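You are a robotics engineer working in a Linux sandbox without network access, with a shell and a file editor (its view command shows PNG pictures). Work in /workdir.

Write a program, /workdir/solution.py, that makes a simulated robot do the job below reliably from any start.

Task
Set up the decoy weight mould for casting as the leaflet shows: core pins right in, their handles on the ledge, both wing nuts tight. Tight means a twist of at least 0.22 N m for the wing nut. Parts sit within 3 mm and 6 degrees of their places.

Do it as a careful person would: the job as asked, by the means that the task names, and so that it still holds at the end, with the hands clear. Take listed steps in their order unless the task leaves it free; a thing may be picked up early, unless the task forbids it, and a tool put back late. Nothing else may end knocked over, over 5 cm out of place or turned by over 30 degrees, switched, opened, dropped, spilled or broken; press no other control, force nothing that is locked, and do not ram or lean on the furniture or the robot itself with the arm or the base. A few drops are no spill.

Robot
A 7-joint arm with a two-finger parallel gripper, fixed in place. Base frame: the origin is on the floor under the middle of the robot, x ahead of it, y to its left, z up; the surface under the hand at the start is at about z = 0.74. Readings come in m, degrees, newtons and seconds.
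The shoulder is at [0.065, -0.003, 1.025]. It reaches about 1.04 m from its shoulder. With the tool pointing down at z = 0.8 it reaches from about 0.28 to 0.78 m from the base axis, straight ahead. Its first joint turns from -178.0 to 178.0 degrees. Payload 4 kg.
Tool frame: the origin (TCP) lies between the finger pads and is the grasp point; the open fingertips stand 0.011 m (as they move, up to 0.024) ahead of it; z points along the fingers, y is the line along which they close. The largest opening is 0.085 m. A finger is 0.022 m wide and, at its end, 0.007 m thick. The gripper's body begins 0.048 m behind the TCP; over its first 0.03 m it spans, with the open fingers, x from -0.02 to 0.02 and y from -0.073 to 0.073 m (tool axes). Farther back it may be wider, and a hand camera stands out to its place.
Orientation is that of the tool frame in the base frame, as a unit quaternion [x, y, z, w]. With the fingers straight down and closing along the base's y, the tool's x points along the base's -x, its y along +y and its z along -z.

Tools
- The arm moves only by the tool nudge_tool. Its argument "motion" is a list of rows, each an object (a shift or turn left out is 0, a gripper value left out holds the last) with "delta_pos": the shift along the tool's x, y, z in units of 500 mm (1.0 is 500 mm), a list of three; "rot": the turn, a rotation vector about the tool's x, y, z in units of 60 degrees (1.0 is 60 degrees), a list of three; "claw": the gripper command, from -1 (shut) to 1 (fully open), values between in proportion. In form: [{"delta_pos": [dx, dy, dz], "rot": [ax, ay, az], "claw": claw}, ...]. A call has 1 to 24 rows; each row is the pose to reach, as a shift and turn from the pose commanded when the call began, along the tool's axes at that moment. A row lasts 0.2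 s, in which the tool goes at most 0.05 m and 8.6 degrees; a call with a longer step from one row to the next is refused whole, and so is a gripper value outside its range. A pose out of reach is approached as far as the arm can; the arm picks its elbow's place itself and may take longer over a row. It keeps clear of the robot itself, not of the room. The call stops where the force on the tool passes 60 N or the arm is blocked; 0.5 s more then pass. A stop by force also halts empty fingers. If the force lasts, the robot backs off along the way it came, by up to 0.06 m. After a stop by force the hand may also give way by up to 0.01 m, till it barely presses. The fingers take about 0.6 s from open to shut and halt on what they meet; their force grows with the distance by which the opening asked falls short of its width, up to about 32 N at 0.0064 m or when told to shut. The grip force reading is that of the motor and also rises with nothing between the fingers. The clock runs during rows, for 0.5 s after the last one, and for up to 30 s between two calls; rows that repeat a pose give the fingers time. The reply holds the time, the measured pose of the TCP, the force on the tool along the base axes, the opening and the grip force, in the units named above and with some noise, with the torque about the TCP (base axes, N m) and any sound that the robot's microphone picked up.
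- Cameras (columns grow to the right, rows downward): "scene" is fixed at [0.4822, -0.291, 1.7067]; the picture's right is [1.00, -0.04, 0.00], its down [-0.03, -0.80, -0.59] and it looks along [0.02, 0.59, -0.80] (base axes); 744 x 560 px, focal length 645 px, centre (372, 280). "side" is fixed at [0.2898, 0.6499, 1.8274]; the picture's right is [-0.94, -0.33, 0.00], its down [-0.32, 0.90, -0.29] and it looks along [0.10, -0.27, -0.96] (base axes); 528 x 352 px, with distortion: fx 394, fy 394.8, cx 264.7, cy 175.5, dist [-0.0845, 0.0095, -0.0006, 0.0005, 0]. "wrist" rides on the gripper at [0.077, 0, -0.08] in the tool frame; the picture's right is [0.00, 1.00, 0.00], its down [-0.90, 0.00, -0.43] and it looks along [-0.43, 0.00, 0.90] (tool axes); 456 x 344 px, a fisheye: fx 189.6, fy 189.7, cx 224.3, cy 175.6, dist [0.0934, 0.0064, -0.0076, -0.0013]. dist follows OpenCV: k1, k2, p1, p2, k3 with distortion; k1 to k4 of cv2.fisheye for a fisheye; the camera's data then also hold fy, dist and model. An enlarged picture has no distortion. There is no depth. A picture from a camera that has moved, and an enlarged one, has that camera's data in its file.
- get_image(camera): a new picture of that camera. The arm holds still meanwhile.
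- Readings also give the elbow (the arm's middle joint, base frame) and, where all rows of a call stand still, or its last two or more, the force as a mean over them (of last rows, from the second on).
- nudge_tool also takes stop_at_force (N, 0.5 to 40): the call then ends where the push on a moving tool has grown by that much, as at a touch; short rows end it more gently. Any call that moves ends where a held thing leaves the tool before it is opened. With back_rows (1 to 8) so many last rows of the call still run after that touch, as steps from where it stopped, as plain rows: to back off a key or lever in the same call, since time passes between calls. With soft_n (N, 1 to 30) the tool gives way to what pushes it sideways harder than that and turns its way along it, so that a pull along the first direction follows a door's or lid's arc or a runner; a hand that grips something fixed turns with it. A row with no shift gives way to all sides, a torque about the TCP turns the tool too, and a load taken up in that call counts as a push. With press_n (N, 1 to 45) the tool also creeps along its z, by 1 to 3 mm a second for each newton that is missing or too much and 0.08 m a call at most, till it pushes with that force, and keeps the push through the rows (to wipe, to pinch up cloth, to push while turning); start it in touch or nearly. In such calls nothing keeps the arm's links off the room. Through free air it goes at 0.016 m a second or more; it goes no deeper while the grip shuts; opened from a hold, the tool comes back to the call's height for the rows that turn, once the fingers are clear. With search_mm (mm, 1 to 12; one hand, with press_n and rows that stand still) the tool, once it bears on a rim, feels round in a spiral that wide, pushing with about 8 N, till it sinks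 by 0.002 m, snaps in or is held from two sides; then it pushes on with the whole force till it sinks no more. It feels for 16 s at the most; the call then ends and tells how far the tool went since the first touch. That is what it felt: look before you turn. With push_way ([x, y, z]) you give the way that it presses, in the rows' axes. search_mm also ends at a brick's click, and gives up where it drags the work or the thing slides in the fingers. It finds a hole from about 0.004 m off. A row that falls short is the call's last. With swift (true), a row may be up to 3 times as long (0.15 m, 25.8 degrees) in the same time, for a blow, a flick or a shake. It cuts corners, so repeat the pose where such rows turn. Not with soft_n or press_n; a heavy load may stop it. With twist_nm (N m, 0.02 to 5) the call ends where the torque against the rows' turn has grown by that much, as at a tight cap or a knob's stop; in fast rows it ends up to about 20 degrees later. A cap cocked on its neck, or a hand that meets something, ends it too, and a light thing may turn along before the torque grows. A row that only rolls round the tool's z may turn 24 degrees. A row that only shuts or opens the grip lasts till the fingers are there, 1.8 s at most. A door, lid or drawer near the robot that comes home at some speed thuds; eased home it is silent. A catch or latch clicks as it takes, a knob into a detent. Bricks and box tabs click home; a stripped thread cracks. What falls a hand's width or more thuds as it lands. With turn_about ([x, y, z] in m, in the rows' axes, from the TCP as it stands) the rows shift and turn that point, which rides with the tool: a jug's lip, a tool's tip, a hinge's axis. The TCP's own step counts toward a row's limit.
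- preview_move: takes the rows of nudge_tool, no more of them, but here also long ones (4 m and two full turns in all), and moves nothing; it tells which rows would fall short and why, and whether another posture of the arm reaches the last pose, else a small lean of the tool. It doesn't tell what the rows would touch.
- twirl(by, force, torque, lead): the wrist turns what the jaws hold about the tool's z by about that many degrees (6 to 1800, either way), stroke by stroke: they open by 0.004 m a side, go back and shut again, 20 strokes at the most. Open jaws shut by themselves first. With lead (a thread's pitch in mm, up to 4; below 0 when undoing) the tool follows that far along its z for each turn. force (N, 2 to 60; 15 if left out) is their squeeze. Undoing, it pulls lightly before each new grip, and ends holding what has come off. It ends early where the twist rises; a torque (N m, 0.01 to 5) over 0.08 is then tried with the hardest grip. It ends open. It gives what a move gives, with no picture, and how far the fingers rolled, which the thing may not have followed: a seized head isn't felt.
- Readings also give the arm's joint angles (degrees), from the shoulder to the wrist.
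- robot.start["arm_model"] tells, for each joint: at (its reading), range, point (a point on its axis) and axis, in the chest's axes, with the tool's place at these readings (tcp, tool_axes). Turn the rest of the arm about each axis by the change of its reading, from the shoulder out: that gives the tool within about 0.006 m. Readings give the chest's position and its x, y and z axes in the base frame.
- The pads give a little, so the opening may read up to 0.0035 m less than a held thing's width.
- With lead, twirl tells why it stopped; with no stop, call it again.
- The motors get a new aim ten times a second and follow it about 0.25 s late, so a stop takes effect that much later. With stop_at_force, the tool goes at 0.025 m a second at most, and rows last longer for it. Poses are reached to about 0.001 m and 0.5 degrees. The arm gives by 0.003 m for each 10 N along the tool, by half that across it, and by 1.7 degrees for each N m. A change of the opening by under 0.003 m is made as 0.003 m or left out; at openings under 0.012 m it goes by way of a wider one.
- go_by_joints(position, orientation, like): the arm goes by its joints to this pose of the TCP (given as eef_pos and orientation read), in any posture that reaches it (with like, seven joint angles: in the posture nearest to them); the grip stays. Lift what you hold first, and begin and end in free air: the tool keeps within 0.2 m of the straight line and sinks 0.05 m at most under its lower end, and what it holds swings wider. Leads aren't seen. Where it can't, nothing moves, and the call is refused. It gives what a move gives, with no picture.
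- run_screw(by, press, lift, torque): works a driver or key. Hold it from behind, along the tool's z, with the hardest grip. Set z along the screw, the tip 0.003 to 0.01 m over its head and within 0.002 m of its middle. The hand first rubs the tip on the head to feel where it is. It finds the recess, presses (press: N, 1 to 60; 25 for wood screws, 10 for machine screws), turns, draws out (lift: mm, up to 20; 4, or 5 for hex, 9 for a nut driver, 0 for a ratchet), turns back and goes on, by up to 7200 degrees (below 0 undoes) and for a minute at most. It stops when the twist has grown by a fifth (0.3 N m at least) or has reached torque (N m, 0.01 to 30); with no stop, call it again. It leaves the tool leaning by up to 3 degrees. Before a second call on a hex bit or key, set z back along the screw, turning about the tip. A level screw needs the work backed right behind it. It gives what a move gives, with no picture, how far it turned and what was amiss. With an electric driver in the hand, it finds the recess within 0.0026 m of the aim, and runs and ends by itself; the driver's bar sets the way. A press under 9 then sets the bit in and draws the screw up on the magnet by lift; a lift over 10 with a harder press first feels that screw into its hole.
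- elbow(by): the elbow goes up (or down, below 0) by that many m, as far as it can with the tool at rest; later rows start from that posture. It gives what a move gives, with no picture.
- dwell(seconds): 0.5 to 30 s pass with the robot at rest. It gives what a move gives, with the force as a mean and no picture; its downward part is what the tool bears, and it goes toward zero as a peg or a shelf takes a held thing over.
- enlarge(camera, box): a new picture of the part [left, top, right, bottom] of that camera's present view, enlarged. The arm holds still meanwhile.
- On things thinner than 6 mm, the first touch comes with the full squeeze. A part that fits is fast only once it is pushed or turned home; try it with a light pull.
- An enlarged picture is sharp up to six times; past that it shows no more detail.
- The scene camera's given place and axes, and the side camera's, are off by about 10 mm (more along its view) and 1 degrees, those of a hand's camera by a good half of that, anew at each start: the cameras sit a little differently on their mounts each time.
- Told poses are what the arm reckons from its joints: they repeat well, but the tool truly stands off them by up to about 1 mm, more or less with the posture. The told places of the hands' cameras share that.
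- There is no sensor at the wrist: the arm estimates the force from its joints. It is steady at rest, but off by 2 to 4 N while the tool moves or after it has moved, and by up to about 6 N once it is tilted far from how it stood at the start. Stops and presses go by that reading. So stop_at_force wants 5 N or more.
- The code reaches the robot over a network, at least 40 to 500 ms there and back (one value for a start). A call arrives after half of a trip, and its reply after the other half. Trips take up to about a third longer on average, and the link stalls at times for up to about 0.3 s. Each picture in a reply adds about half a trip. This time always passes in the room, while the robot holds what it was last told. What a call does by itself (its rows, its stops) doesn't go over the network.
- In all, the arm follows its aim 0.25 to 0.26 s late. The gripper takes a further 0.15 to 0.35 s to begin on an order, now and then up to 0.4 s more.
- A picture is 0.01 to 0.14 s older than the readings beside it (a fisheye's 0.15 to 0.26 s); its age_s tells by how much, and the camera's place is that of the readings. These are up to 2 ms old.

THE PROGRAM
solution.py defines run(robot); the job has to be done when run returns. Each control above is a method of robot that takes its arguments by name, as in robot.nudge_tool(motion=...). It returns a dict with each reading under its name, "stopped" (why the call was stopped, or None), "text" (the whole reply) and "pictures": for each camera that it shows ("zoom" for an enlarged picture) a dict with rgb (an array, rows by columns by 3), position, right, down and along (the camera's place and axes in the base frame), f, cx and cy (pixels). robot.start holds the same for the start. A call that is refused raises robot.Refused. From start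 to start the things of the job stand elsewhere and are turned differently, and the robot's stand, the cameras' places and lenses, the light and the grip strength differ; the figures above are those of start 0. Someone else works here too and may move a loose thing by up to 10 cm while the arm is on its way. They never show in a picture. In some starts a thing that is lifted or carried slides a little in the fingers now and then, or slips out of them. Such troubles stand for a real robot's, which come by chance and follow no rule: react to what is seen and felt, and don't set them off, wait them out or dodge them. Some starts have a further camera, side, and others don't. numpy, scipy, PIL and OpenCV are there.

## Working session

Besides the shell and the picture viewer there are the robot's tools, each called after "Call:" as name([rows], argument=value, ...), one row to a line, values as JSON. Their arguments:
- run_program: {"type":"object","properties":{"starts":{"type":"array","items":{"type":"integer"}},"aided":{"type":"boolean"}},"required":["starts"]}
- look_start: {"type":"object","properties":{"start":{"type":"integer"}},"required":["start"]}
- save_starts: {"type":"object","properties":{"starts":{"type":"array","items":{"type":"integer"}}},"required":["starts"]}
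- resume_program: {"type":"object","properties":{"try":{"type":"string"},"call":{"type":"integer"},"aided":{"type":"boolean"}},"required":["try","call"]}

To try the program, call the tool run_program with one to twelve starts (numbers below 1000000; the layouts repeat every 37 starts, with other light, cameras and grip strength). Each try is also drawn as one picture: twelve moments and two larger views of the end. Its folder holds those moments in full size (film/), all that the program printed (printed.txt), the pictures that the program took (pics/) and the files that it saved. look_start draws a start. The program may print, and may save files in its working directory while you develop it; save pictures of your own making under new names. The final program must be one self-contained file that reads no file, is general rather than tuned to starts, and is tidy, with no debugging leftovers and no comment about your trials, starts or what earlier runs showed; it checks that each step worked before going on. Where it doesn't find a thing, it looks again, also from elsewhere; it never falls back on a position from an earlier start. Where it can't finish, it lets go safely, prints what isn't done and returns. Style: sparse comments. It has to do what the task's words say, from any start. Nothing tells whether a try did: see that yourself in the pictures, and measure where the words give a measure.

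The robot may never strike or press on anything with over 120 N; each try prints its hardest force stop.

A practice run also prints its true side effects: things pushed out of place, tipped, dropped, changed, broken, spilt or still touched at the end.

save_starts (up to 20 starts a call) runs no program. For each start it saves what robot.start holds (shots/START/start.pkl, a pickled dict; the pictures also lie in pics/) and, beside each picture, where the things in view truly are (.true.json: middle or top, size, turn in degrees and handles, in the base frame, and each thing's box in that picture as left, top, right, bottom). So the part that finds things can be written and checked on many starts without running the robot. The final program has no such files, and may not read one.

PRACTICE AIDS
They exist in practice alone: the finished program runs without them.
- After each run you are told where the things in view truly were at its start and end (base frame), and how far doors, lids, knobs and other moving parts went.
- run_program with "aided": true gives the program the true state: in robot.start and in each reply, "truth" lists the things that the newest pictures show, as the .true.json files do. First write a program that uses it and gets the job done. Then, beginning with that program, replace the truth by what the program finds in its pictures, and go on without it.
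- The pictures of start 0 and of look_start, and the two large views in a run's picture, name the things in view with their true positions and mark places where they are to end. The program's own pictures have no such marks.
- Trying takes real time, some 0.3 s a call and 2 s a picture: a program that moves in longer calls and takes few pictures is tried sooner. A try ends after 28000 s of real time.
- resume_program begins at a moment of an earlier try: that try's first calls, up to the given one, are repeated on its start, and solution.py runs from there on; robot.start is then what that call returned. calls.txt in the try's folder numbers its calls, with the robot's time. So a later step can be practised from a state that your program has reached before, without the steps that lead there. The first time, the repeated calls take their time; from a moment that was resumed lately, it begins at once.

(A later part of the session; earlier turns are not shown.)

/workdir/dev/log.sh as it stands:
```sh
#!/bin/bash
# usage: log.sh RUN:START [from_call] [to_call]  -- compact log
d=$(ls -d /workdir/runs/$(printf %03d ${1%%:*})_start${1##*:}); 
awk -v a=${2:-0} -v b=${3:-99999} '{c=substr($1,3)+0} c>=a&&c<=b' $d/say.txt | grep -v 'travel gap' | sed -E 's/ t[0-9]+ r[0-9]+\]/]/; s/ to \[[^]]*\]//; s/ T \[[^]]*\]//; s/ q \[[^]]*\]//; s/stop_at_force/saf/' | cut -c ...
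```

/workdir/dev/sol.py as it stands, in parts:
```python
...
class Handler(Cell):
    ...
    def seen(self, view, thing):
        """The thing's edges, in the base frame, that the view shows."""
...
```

```bash
cd /workdir; W=200 dev/log.sh 19:9 55 75; python3 dev/tools.py 19:9 4 22-29
```

```text
[c55] rows 4  err [0.6,0.1,-0.1] [-0.1,-0.,0.] F [-0.99,1.83,-1.01] w 0.0452  
[c56] standoff 23 guide pin snap [-0.03,-0.28,0.] 0.5667 both [0.13,-0.05,0.43,0.,0.,0.] 0.6083 ('truth', [-0.8, -0.1, 1.1], -60.0, 0)
[c57] rows 2  err [-0.3,0.1,-0.3] [-0.1,-0.,0.] F [0.7,1.1,-0.4] w 0.0284  
[c58] rows 5 {'saf': 8} err [-0.1,-0.1,0.] [0.4,0.3,0.] F [-0.9,2.1,0.] w 0.0284  
[c59] rows 3  err [-0.1,-0.1,0.3] [0.4,0.3,0.] F [-0.99,2.,0.08] w 0.01  
[c59] gripped 0.01 off [-0.15,-0.,-0.32]
[c60] rows 5  err [0.1,0.1,0.2] [0.,0.,0.] F [-0.7,-0.2,-2.] w 0.01  
[c61] rows 13  err [-63.8,135.9,11.6] [0.2,0.3,11.7] F [-0.7,1.6,-0.2] w 0 stopped in row 7: the held thing left the tool 
[c61] TROUBLE a guide pin slipped out of the fingers
[c63] rows 4  err [-0.3,0.1,0.9] [0.2,0.3,-0.2] F [-1.2,1.05,-0.92] w 0.0852  
[c64] scan 24 []
[c65] rows 5  err [0.7,0.2,0.1] [-0.2,-0.1,-0.2] F [-0.96,2.11,0.16] w 0.0852  
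[c66] scan 25 [('guide pin', 0, [0.75, 0.49], [65.9, -47.4, -4.6]), ('guide pin', 1, [0.89, 0.42], [179.6, 34.3, -15.7])]
[c67] rows 4  err [-0.7,0.1,0.5] [0.1,-0.2,0.] F [-0.41,2.93,-1.38] w 0.0852  
[c68] scan 26 [('guide pin', 1, [0.67, 0.5], [178.6, 33.3, -15.7])]
[c69] rows 5  err [0.,-0.4,0.1] [-0.1,0.1,-0.] F [-0.98,2.06,-0.96] w 0.0852  
[c70] scan 27 [('pin block', 0, [1.0, 0.89], [0.554, 0.501, 0.746]), ('guide pin', 1, [0.86, 0.34], [-126.2, -128.2, -15.7])]
[c71] rows 6  err [-0.3,0.2,-0.1] [0.2,0.4,-0.2] F [-0.5,0.86,-0.98] w 0.0852  
[c72] scan 28 [('core pin', 0, [1.0, 0.72], [0.2, 1.1, -0.6]), ('pouring cup', 0, [0.9, 0.54], [0.3, 1.2, -0.6]), ('guide pin', 0, [0.75, 0.47], [60.0, -53.5, -5.6]), ('guide pin', 1, [1.0, 0.31], [-1
[c73] rows 6  err [0.1,-0.2,0.1] [-0.3,-0.1,0.] F [-1.99,2.09,-0.16] w 0.0852  
[c74] scan 29 [('pouring cup', 0, [1.0, 0.84], [0.8, 1.3, -0.6]), ('brass collar', 0, [1.0, 0.72], [1.1, 1.0, -0.6]), ('guide pin', 0, [0.73, 0.44], [232.4, -218.6, -6.1])]
[c75] rows 3  err [-0.2,0.1,0.2] [0.3,-0.1,-0.2] F [-1.,1.83,0.22] w 0.0852  
```

View /workdir/m1.png

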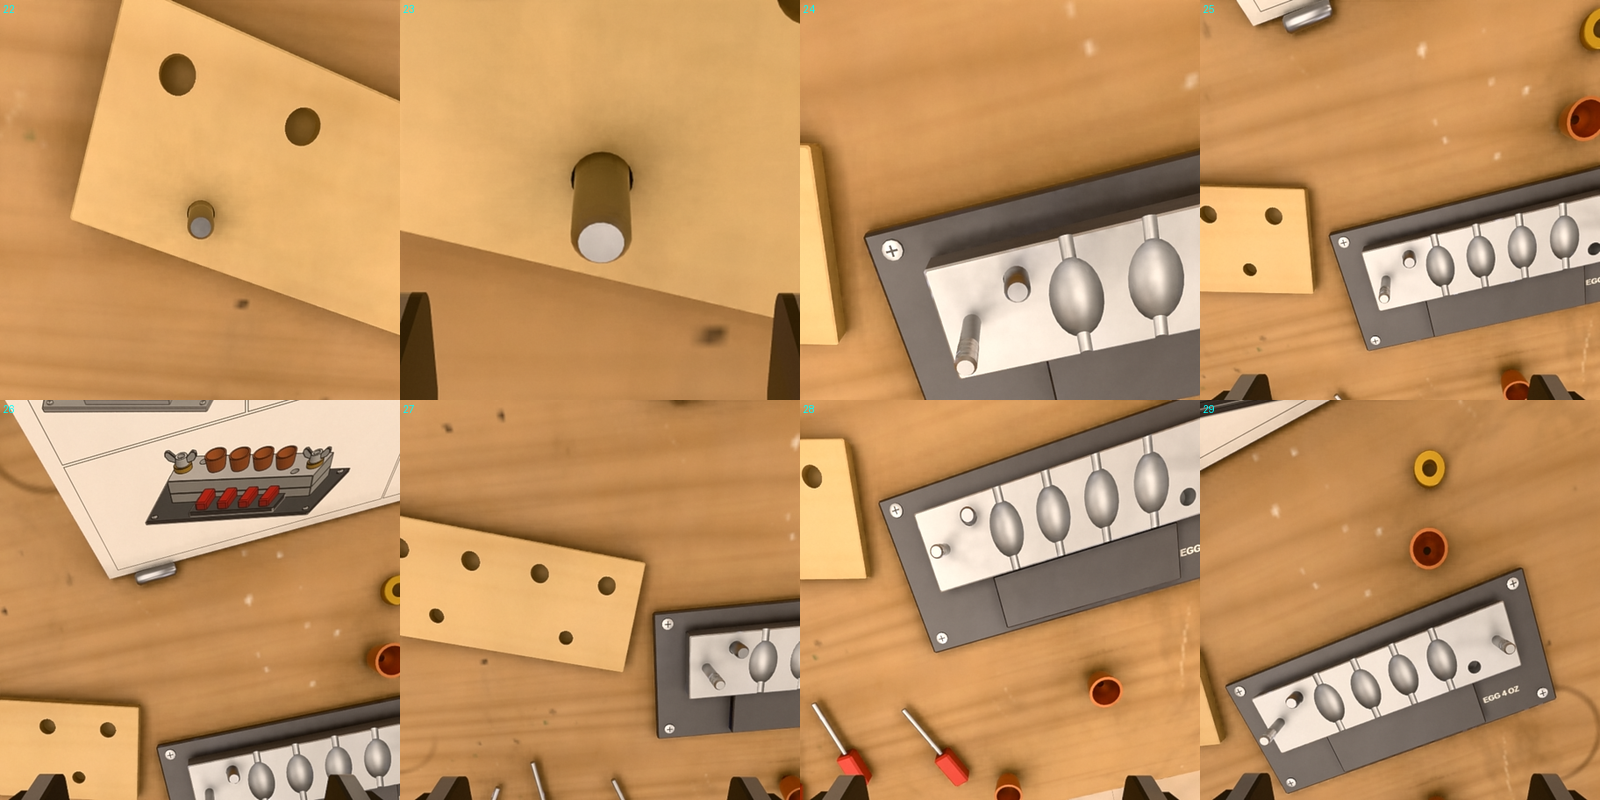

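```bash
cd /workdir && W=175 dev/log.sh 19:0 116 141 | grep -v "rows [0-9]*  err .* w 0.08"; W=220 dev/log.sh 19:0 228 235 | tail -8; ls runs/019_start0/v*.pkl | wc -l
```

```text
[c116] rows 14  err [-75.7,33.3,24.9] [-0.3,-0.1,-26.] F [0.2,-0.7,0.8] w 0 stopped in row 8: the held thing left the tool 
[c116] TROUBLE a core pin slipped out of the fingers
[c119] scan 40 [('core pin', 0, [1.0, 0.3], [109.0, 20.6, -0.6])]
[c119] plan core pin lean 18 slack 0.006 cost 3.137
[c120] rows 10  err [0.2,0.6,0.1] [0.3,0.1,0.1] F [0.46,-0.92,-0.91] w 0.0451  
[c121] standoff 41 core pin snap [0.11,1.81,0.] 0.2465 both [-0.06,-0.13,-0.19,0.,0.,5.64] 0.2761 ('truth', [0.0, 5.4, 9.6], -97.0, 16)
[c122] rows 2  err [0.8,0.2,-0.6] [-0.3,0.,-0.2] F [0.1,-0.9,-0.4] w 0.0224  
[c123] rows 5 {'saf': 8} err [-0.3,-0.4,0.3] [0.3,0.1,0.2] F [0.5,-1.,-0.1] w 0.0224  
[c124] rows 3  err [-0.4,-0.1,0.6] [0.3,0.1,0.2] F [0.04,-0.38,0.07] w 0.016  
[c124] gripped 0.016 off [-0.14,0.18,-0.66]
[c125] rows 5  err [-0.1,0.6,0.3] [0.,0.,0.] F [0.3,-0.5,-1.7] w 0.016  
[c126] elbow [73.4,39.6,22.5,104.8,4.2,30.2,-69.9]
[c127] rows 13  err [-0.3,-0.8,-0.6] [0.1,-0.1,-0.3] F [0.6,-0.5,-1.5] w 0.016  
[c128] in hand 42 core pin [0.48,-0.16,-1.68] [-0.1,-3.2,0.] 0.3311 ('truth', [-1.7, 1.3, 11.1], -46.0, 13)
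[c129] sight 43 [-0.37,-0.07,-0.28,-0.6,1.49,0.13] 0.7484
[c130] rows 5  err [0.1,0.,-0.1] [-0.1,0.1,0.2] F [-0.1,0.5,-0.6] w 0.016  
[c131] rows 8 {'saf': 7} err [0.2,0.5,3.4] [-0.2,0.,0.2] F [-0.2,0.1,0.8] w 0.016 stopped in row 8: the force on the tool changed by as much as was asked 
[c131] down [-0.37,0.1,2.07] 0.002362
[c132] rows 6 {'saf': 18} err [0.6,0.3,9.] [0.4,-0.3,0.] F [-3.6,-4.2,16.] w 0.016  
[c133] rows 3  err [0.6,0.3,9.] [0.5,-0.4,-0.1] F [0.05,0.27,-0.25] w 0.0208  
[c134] rows 5  err [0.3,-0.7,0.5] [0.,-0.1,-0.] F [-0.9,0.,-2.] w 0.0208  
[c135] confirm 44 core pin 0 [-0.19,-0.53,0.11] 0.4208 ('truth', [-0.8, 1.4, 10.6], -45.0, 13)
[c137] confirm 45 core pin 0 [0.39,-0.17,0.07] 0.3333 ('truth', [-0.8, 1.4, 10.6], -45.0, 13)
[c137] TROUBLE a core pin is not seen in its place
[c140] scan 46 []
[c229] rows 3  err [-0.5,-0.1,-7.3] [-0.5,0.5,-0.] F [0.6,-0.2,-0.2] w 0.016  
[c230] rows 6  err [-0.2,-1.1,-0.3] [0.1,0.,-0.] F [0.8,-0.1,0.1] w 0.016  
[c231] plain posture [34.7,16.2,-3.1,88.5,1.1,75.4,-0.9]
[c232] rows 10  err [0.5,2.1,7.7] [0.8,-0.5,0.] F [-2.,-1.8,12.5] w 0.016  
[c233] rows 3  err [-0.7,-0.8,-7.2] [-0.5,0.5,-0.1] F [0.2,-1.1,-0.8] w 0.016  
[c234] rows 6  err [0.6,0.1,0.4] [0.,0.,0.] F [0.7,-0.7,-0.7] w 0.016  
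[c235] plain posture [33.1,16.1,-5.3,88.6,1.3,75.3,-1.1]
[c235] TROUBLE the arm was stopped on its way
82
```

```bash
cd /workdir && python3 dev/tools.py 19:0 4 40-46 82; W=200 dev/log.sh 19:0 218 228 | tail -14
```

```text
[c218] elbow [59.,41.8,-9.3,94.1,8.9,44.6,92.8]
[c219] rows 16  err [-0.4,0.1,-0.] [0.1,-0.1,-0.1] F [0.5,-0.47,-0.2] w 0.0848  
[c220] scan 79 [('core pin', 0, [1.0, 0.74], [25.8, 25.7, -0.6])]
[c220] plan core pin lean 0 slack 0.018 cost 1.387
[c221] rows 13  err [-0.1,0.1,0.2] [0.,0.1,0.2] F [0.17,-1.38,0.37] w 0.0448  
[c222] standoff 80 core pin snap [-0.07,0.61,0.] 0.6566 both [0.86,0.32,2.18,0.,0.,0.51] 0.552 ('truth', [-0.8, 2.3, 0.6], -105.0, 0)
[c223] rows 2  err [0.5,-0.4,-0.7] [0.1,-0.,-0.2] F [1.,0.1,-0.9] w 0.0339  
[c224] rows 5 {'saf': 8} err [-0.4,0.2,0.4] [0.,0.1,0.3] F [1.,-0.3,-0.1] w 0.0339  
[c225] rows 3  err [-0.3,0.2,0.4] [0.,0.1,0.3] F [1.04,-0.2,0.01] w 0.016  
[c225] gripped 0.016 off [-0.35,-0.15,-0.44]
[c226] rows 5  err [-0.3,0.4,-0.2] [0.1,-0.,-0.1] F [0.4,-1.2,-2.2] w 0.016  
[c227] elbow [79.3,42.4,23.2,94.8,-21.3,47.3,-61.4]
[c228] rows 16  err [1.,-0.5,8.6] [0.1,-0.7,-0.3] F [-2.,-1.8,12.5] w 0.016  
```

View /workdir/m1.png

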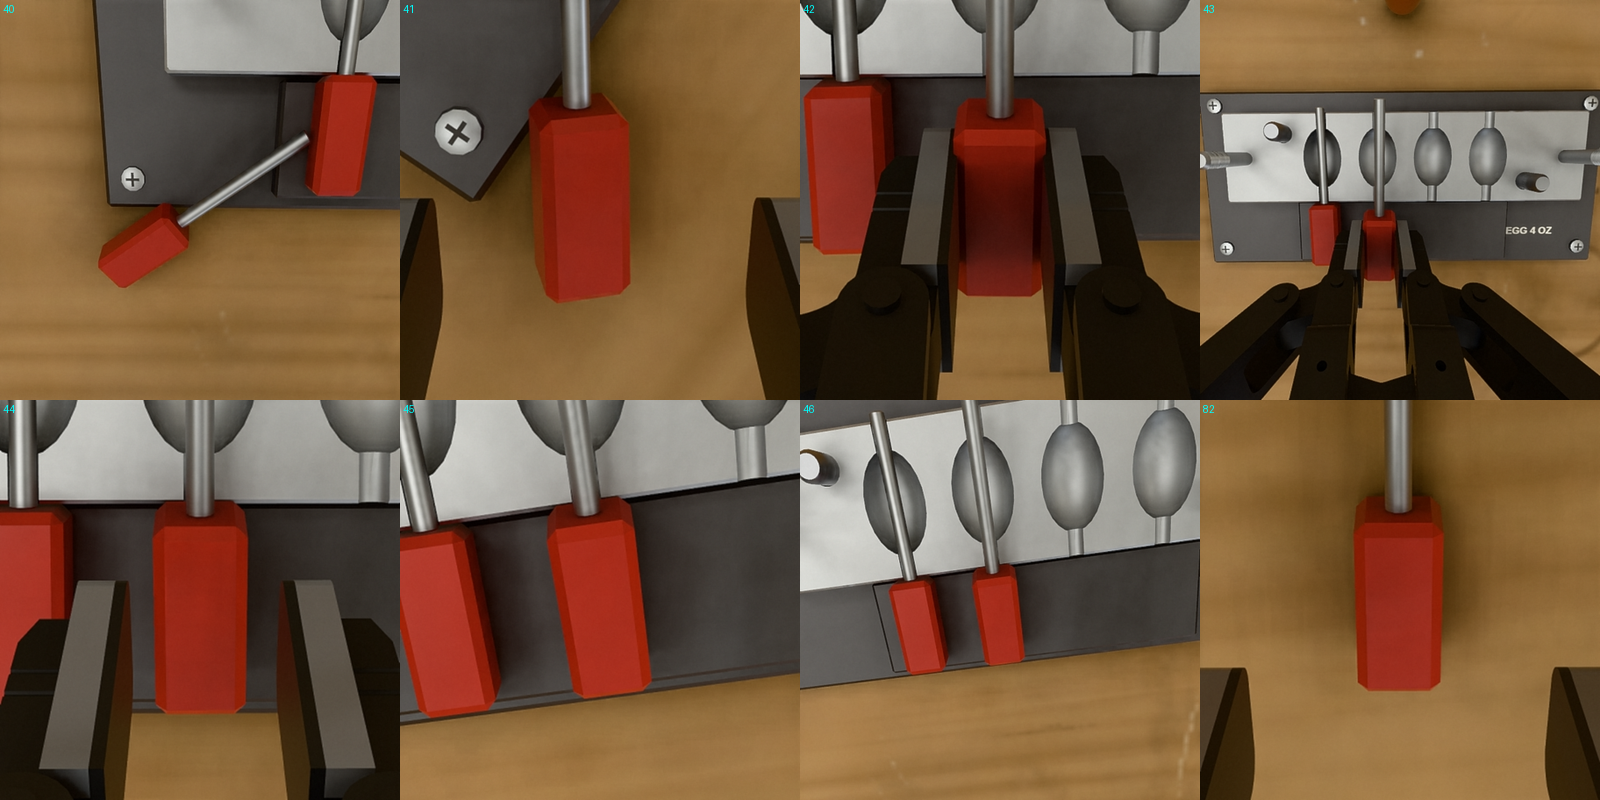

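```bash
cd /workdir && W=150 dev/log.sh 19:8 378 459 | grep -E "plan|scan|confirm|in hand|down|grip" | cut -c1-170; W=170 dev/log.sh 19:8 270 290; W=150 dev/log.sh 19:8 134 166 | grep -E "draw|plan|scan|25}" | cut -c1-200
```

```text
[c378] confirm 75 wing nut 0 [0.04,-0.11,0.01] 0.3362 ('truth', [0.8, 0.4, 0.1], 83.0, 0)
[c380] scan 76 [('pouring cup', 0, [0.96, 0.81], [-1.4, 0.1, -0.1])]
[c380] plan pouring cup lean 0 slack 0.018 cost 0.3247
[c385] gripped 0.0249 off [-0.1,0.24,-0.51]
[c388] in hand 78 pouring cup [-0.31,0.13,0.99] [-0.2,-0.3,0.] 0.6237 ('truth', [1.5, -0.1, -1.3], -32.0, 1)
[c391] down [1.13,0.45,0.92] 0.0003502
[c394] confirm 80 pouring cup 0 [1.22,0.36,0.43] 0.6968 ('truth', [1.8, 0.4, -0.4], -35.0, 0)
[c396] scan 81 [('pouring cup', 0, [0.99, 0.73], [-1.2, -0.0, -0.1])]
[c396] plan pouring cup lean 0 slack 0.018 cost 0.5183
[c401] gripped 0.0243 off [0.47,1.11,-0.31]
[c404] in hand 83 pouring cup [-0.38,0.08,0.21] [0.7,0.,-0.] 0.6311 ('truth', [1.3, 0.2, 0.5], 125.0, 2)
[c407] down [-0.08,0.58,0.13] -0.0002897
[c410] confirm 85 pouring cup 0 [-0.41,1.14,0.05] 0.6833 ('truth', [2.2, 0.1, -0.4], 126.0, 0)
[c412] scan 86 [('pouring cup', 0, [0.98, 0.76], [-1.4, -0.3, -0.1])]
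[c412] plan pouring cup lean 0 slack 0.018 cost 0.498
[c417] gripped 0.026 off [0.12,-0.2,-0.38]
[c420] in hand 88 pouring cup [-0.48,0.02,0.88] [-0.3,-0.1,0.] 0.5567 ('truth', [1.3, 0.0, -0.9], 59.0, 1)
[c423] down [-0.09,1.81,0.96] 0.001114
[c426] confirm 90 pouring cup 0 [0.07,1.48,0.02] 0.6915 ('truth', [2.6, 0.7, -0.4], 59.0, 0)
[c428] scan 91 [('pouring cup', 1, [1.0, 0.53], [-0.9, 0.4, 0.6])]
[c428] plan pouring cup lean -13 slack 0.018 cost 0.4803
[c433] gripped 0.0253 off [0.15,0.24,-0.26]
[c443] scan 93 [('pouring cup', 0, [0.97, 0.81], [-30.5, -75.3, 3.9])]
[c443] plan pouring cup lean 0 slack 0.018 cost 0.5295
[c448] gripped 0.0256 off [-0.49,0.38,0.04]
[c451] in hand 95 pouring cup [0.18,-0.02,-0.07] [0.1,-0.,-0.] 0.5496 ('truth', [1.2, -0.1, -0.1], -108.0, 1)
[c454] down [0.11,0.79,-0.01] -0.0002026
[c457] confirm 97 pouring cup 0 [-0.03,1.16,-0.25] 0.714 ('truth', [1.9, 0.3, -0.4], -108.0, 0)
[c270] rows 3 {'twist_nm': 0.7} err [-0.4,-0.2,0.8] [0.2,0.3,-0.3] F [-2.5,0.,1.6] w 0.0148  
[c271] rows 4 {'twist_nm': 0.7} err [-0.3,-0.2,0.8] [0.2,0.5,-0.4] F [-2.9,-2.7,3.6] w 0.0148  
[c272] rows 4 {'twist_nm': 0.7} err [-0.2,-0.2,0.8] [0.,0.5,-0.3] F [-4.7,-2.,3.6] w 0.0148  
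[c273] rows 4 {'twist_nm': 0.7} err [-0.2,-0.3,0.9] [0.1,0.3,-0.5] F [-3.3,-1.1,3.3] w 0.0148  
[c274] rows 4 {'twist_nm': 0.7} err [-0.2,-0.4,0.8] [0.1,0.4,-0.4] F [-2.5,-1.8,1.5] w 0.0148  
[c275] rows 4 {'twist_nm': 0.7} err [-0.1,-0.4,0.9] [0.,0.3,-0.5] F [-2.9,-1.6,1.9] w 0.0148  
[c276] rows 3 {'twist_nm': 0.7} err [-0.1,-0.4,0.9] [-0.1,0.2,-0.3] F [-2.9,-0.2,3.5] w 0.0148  
[c277] rows 3 {'twist_nm': 0.7} err [-0.2,-0.6,1.] [0.1,0.2,-0.5] F [-4.8,-1.4,2.8] w 0.0148  
[c278] rows 3 {'twist_nm': 0.7} err [0.1,-0.8,0.8] [0.2,0.4,-0.4] F [-3.8,-0.3,1.6] w 0.0148  
[c279] rows 3 {'twist_nm': 0.7} err [-0.,-0.9,0.8] [0.2,0.4,-0.1] F [-3.3,-1.8,2.9] w 0.0148  
[c280] rows 3  err [-0.,-0.9,0.9] [0.2,0.4,-0.1] F [0.85,1.11,0.94] w 0.0536  
[c281] rows 14  err [-0.,0.9,-1.2] [0.2,0.,-0.3] F [-1.1,1.5,-0.6] w 0.0536  
[c282] rows 2  err [0.2,-0.8,0.8] [0.2,0.1,0.] F [0.8,1.7,0.8] w 0.0536  
[c283] rows 3  err [-0.3,-0.5,0.] [-0.5,0.,0.] F [1.23,-0.09,1.38] w 0.0148  
[c284] rows 3 {'twist_nm': 0.7} err [-0.3,-1.2,0.8] [-0.4,0.3,0.4] F [-2.8,-3.3,4.7] w 0.0148  
[c285] rows 3 {'twist_nm': 0.7} err [-0.4,-1.2,0.7] [-0.3,0.3,0.9] F [-1.5,-3.4,5.5] w 0.0152  
[c285] twist 0.4 0.0075 high 0.0004099 stroke 11 1
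[c286] rows 3 {'twist_nm': 0.7} err [-0.4,-1.,0.7] [-0.6,0.4,1.] F [-2.,-3.1,3.8] w 0.0152  
[c286] twist 0.48 0.0075 high 0.0004048 stroke 11 2
[c287] rows 3 {'twist_nm': 0.7} err [-0.4,-1.,0.9] [-0.5,0.2,1.1] F [-1.5,-2.7,4.2] w 0.0152  
[c287] twist 0.42 0.0075 high 0.0004 stroke 11 3
[c288] rows 3  err [-0.5,-0.9,0.9] [-0.6,0.3,0.9] F [1.64,0.66,1.3] w 0.0452  
[c289] rows 5  err [0.4,0.5,0.3] [-0.5,0.,0.1] F [2.1,0.8,0.8] w 0.0452  
[c136] scan 47 [('mould top', 0, [1.0, 0.85], [-1.7, 0.1, -0.1])]
[c136] draw 1.61 13 hooked True None
[c142] rows 13 {'saf': 25} err [21.6,-8.8,11.3] [-2.1,-4.1,4.8] F [2.6,1.3,1.7] w 0.0804 stopped in row 12: the force on the tool changed by as much a
[c148] scan 49 [('mould top', 0, [1.0, 0.9], [-93.7, 19.6, -0.1]), ('brass collar', 0, [1.0, 0.85], [-1.7, -0.2, -0.1]), ('wing nut', 0, [1.0, 0.71], 
[c148] draw 0.4671 11 hooked False None
[c154] rows 11 {'saf': 25} err [-0.1,1.4,-0.8] [-0.3,-0.1,-0.1] F [0.3,0.5,0.6] w 0.0521  
[c159] scan 51 [('mould top', 0, [1.0, 0.86], [-151.1, -58.5, -0.1]), ('brass collar', 0, [1.0, 0.76], [-1.8, -0.2, -0.1]), ('wing nut', 0, [1.0, 0.75
[c159] plan mould top lean 13 slack 0.018 cost 0.9641
```

```bash
cd /workdir && cat > dev/stats.py <<'E'
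import re,glob,sys,collections,numpy as np
S=collections.defaultdict(list)
for f in sorted(glob.glob('/workdir/runs/*/say.txt')):
    if int(f.split('/')[-2][:3])<int(sys.argv[1]): continue
    L=[l for l in open(f) if 'rows' not in l and 'travel' not in l]; seen=collections.Counter()
    for i,l in enumerate(L):
        m=re.search(r'\] plan (.*?) lean',l)
        if m and ' scan ' in L[i-1]:
            for n,r,c,s in re.findall(r"\('([a-z ]+)', (\d), \[([\d.]+), ([\d.]+)\]",L[i-1]):
                if n==m[1] and seen[n]<5: S['above',n,r].append(float(c)+float(s)); seen[n]+=1; break
        m=re.search(r'\] standoff \d+ (.*?) snap \S+ ([\d.]+) both \S+ ([\d.]+)',l)
        if m and seen['s'+m[1]]<5: S['standoff',m[1]].append(float(m[2])); S['both',m[1]].append(float(m[3])); seen['s'+m[1]]+=1
        m=re.search(r'\] in hand \d+ (.*?) \S+ \S+ ([\d.]+)( |$)',l)
        if m: S['hand',m[1]].append(float(m[2]))
        m=re.search(r'\] confirm \d+ (.*?) -?\d+ \S+ ([\d.]+)( |$)',l)
        if m: S['confirm',m[1]].append(float(m[2]))
for k in sorted(S): v=np.sort(S[k]); print(k,len(v),np.round(v[:4],2),'med %.2f'%np.median(v))
E
python3 dev/stats.py 16
```

```text
('above', 'brass collar', '0') 13 [1.55 1.55 1.57 1.58] med 1.60
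('above', 'core pin', '0') 49 [1.3  1.37 1.52 1.53] med 1.65
('above', 'guide pin', '0') 24 [1.43 1.44 1.48 1.49] med 1.60
('above', 'mould top', '0') 11 [1.71 1.75 1.75 1.77] med 1.81
('above', 'pouring cup', '0') 12 [1.68 1.7  1.72 1.74] med 1.77
('above', 'pouring cup', '1') 1 [1.53] med 1.53
('above', 'wing nut', '0') 8 [1.52 1.57 1.58 1.62] med 1.64
('both', 'brass collar') 13 [0.47 0.48 0.48 0.5 ] med 0.54
('both', 'core pin') 49 [0.28 0.31 0.4  0.53] med 0.61
('both', 'guide pin') 24 [0.43 0.46 0.47 0.49] med 0.57
('both', 'mould top') 15 [0.6  0.66 0.66 0.67] med 0.75
('both', 'pouring cup') 13 [0.56 0.56 0.59 0.6 ] med 0.67
('both', 'wing nut') 8 [0.49 0.53 0.57 0.58] med 0.58
('confirm', 'brass collar') 10 [0.44 0.54 0.55 0.55] med 0.56
('confirm', 'core pin') 37 [0.15 0.33 0.37 0.42] med 0.70
('confirm', 'guide pin') 23 [0.48 0.48 0.48 0.48] med 0.53
('confirm', 'mould top') 5 [0.53 0.72 0.8  0.82] med 0.80
('confirm', 'pouring cup') 12 [0.5  0.58 0.59 0.61] med 0.68
('confirm', 'wing nut') 6 [0.34 0.34 0.34 0.38] med 0.36
('hand', 'brass collar') 15 [0.4  0.47 0.5  0.53] med 0.54
('hand', 'core pin') 36 [0.33 0.55 0.6  0.6 ] med 0.71
('hand', 'guide pin') 23 [0.36 0.41 0.45 0.47] med 0.52
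('hand', 'mould top') 7 [0.16 0.61 0.64 0.65] med 0.65
('hand', 'pouring cup') 12 [0.47 0.48 0.52 0.52] med 0.57
('hand', 'wing nut') 8 [0.49 0.49 0.52 0.52] med 0.53
('standoff', 'brass collar') 13 [0.34 0.4  0.43 0.46] med 0.48
('standoff', 'core pin') 49 [0.25 0.25 0.52 0.54] med 0.66
('standoff', 'guide pin') 24 [0.45 0.47 0.49 0.5 ] med 0.55
('standoff', 'mould top') 15 [0.39 0.41 0.44 0.53] med 0.74
('standoff', 'pouring cup') 13 [0.56 0.59 0.59 0.6 ] med 0.62
('standoff', 'wing nut') 8 [0.47 0.5  0.51 0.52] med 0.53
```

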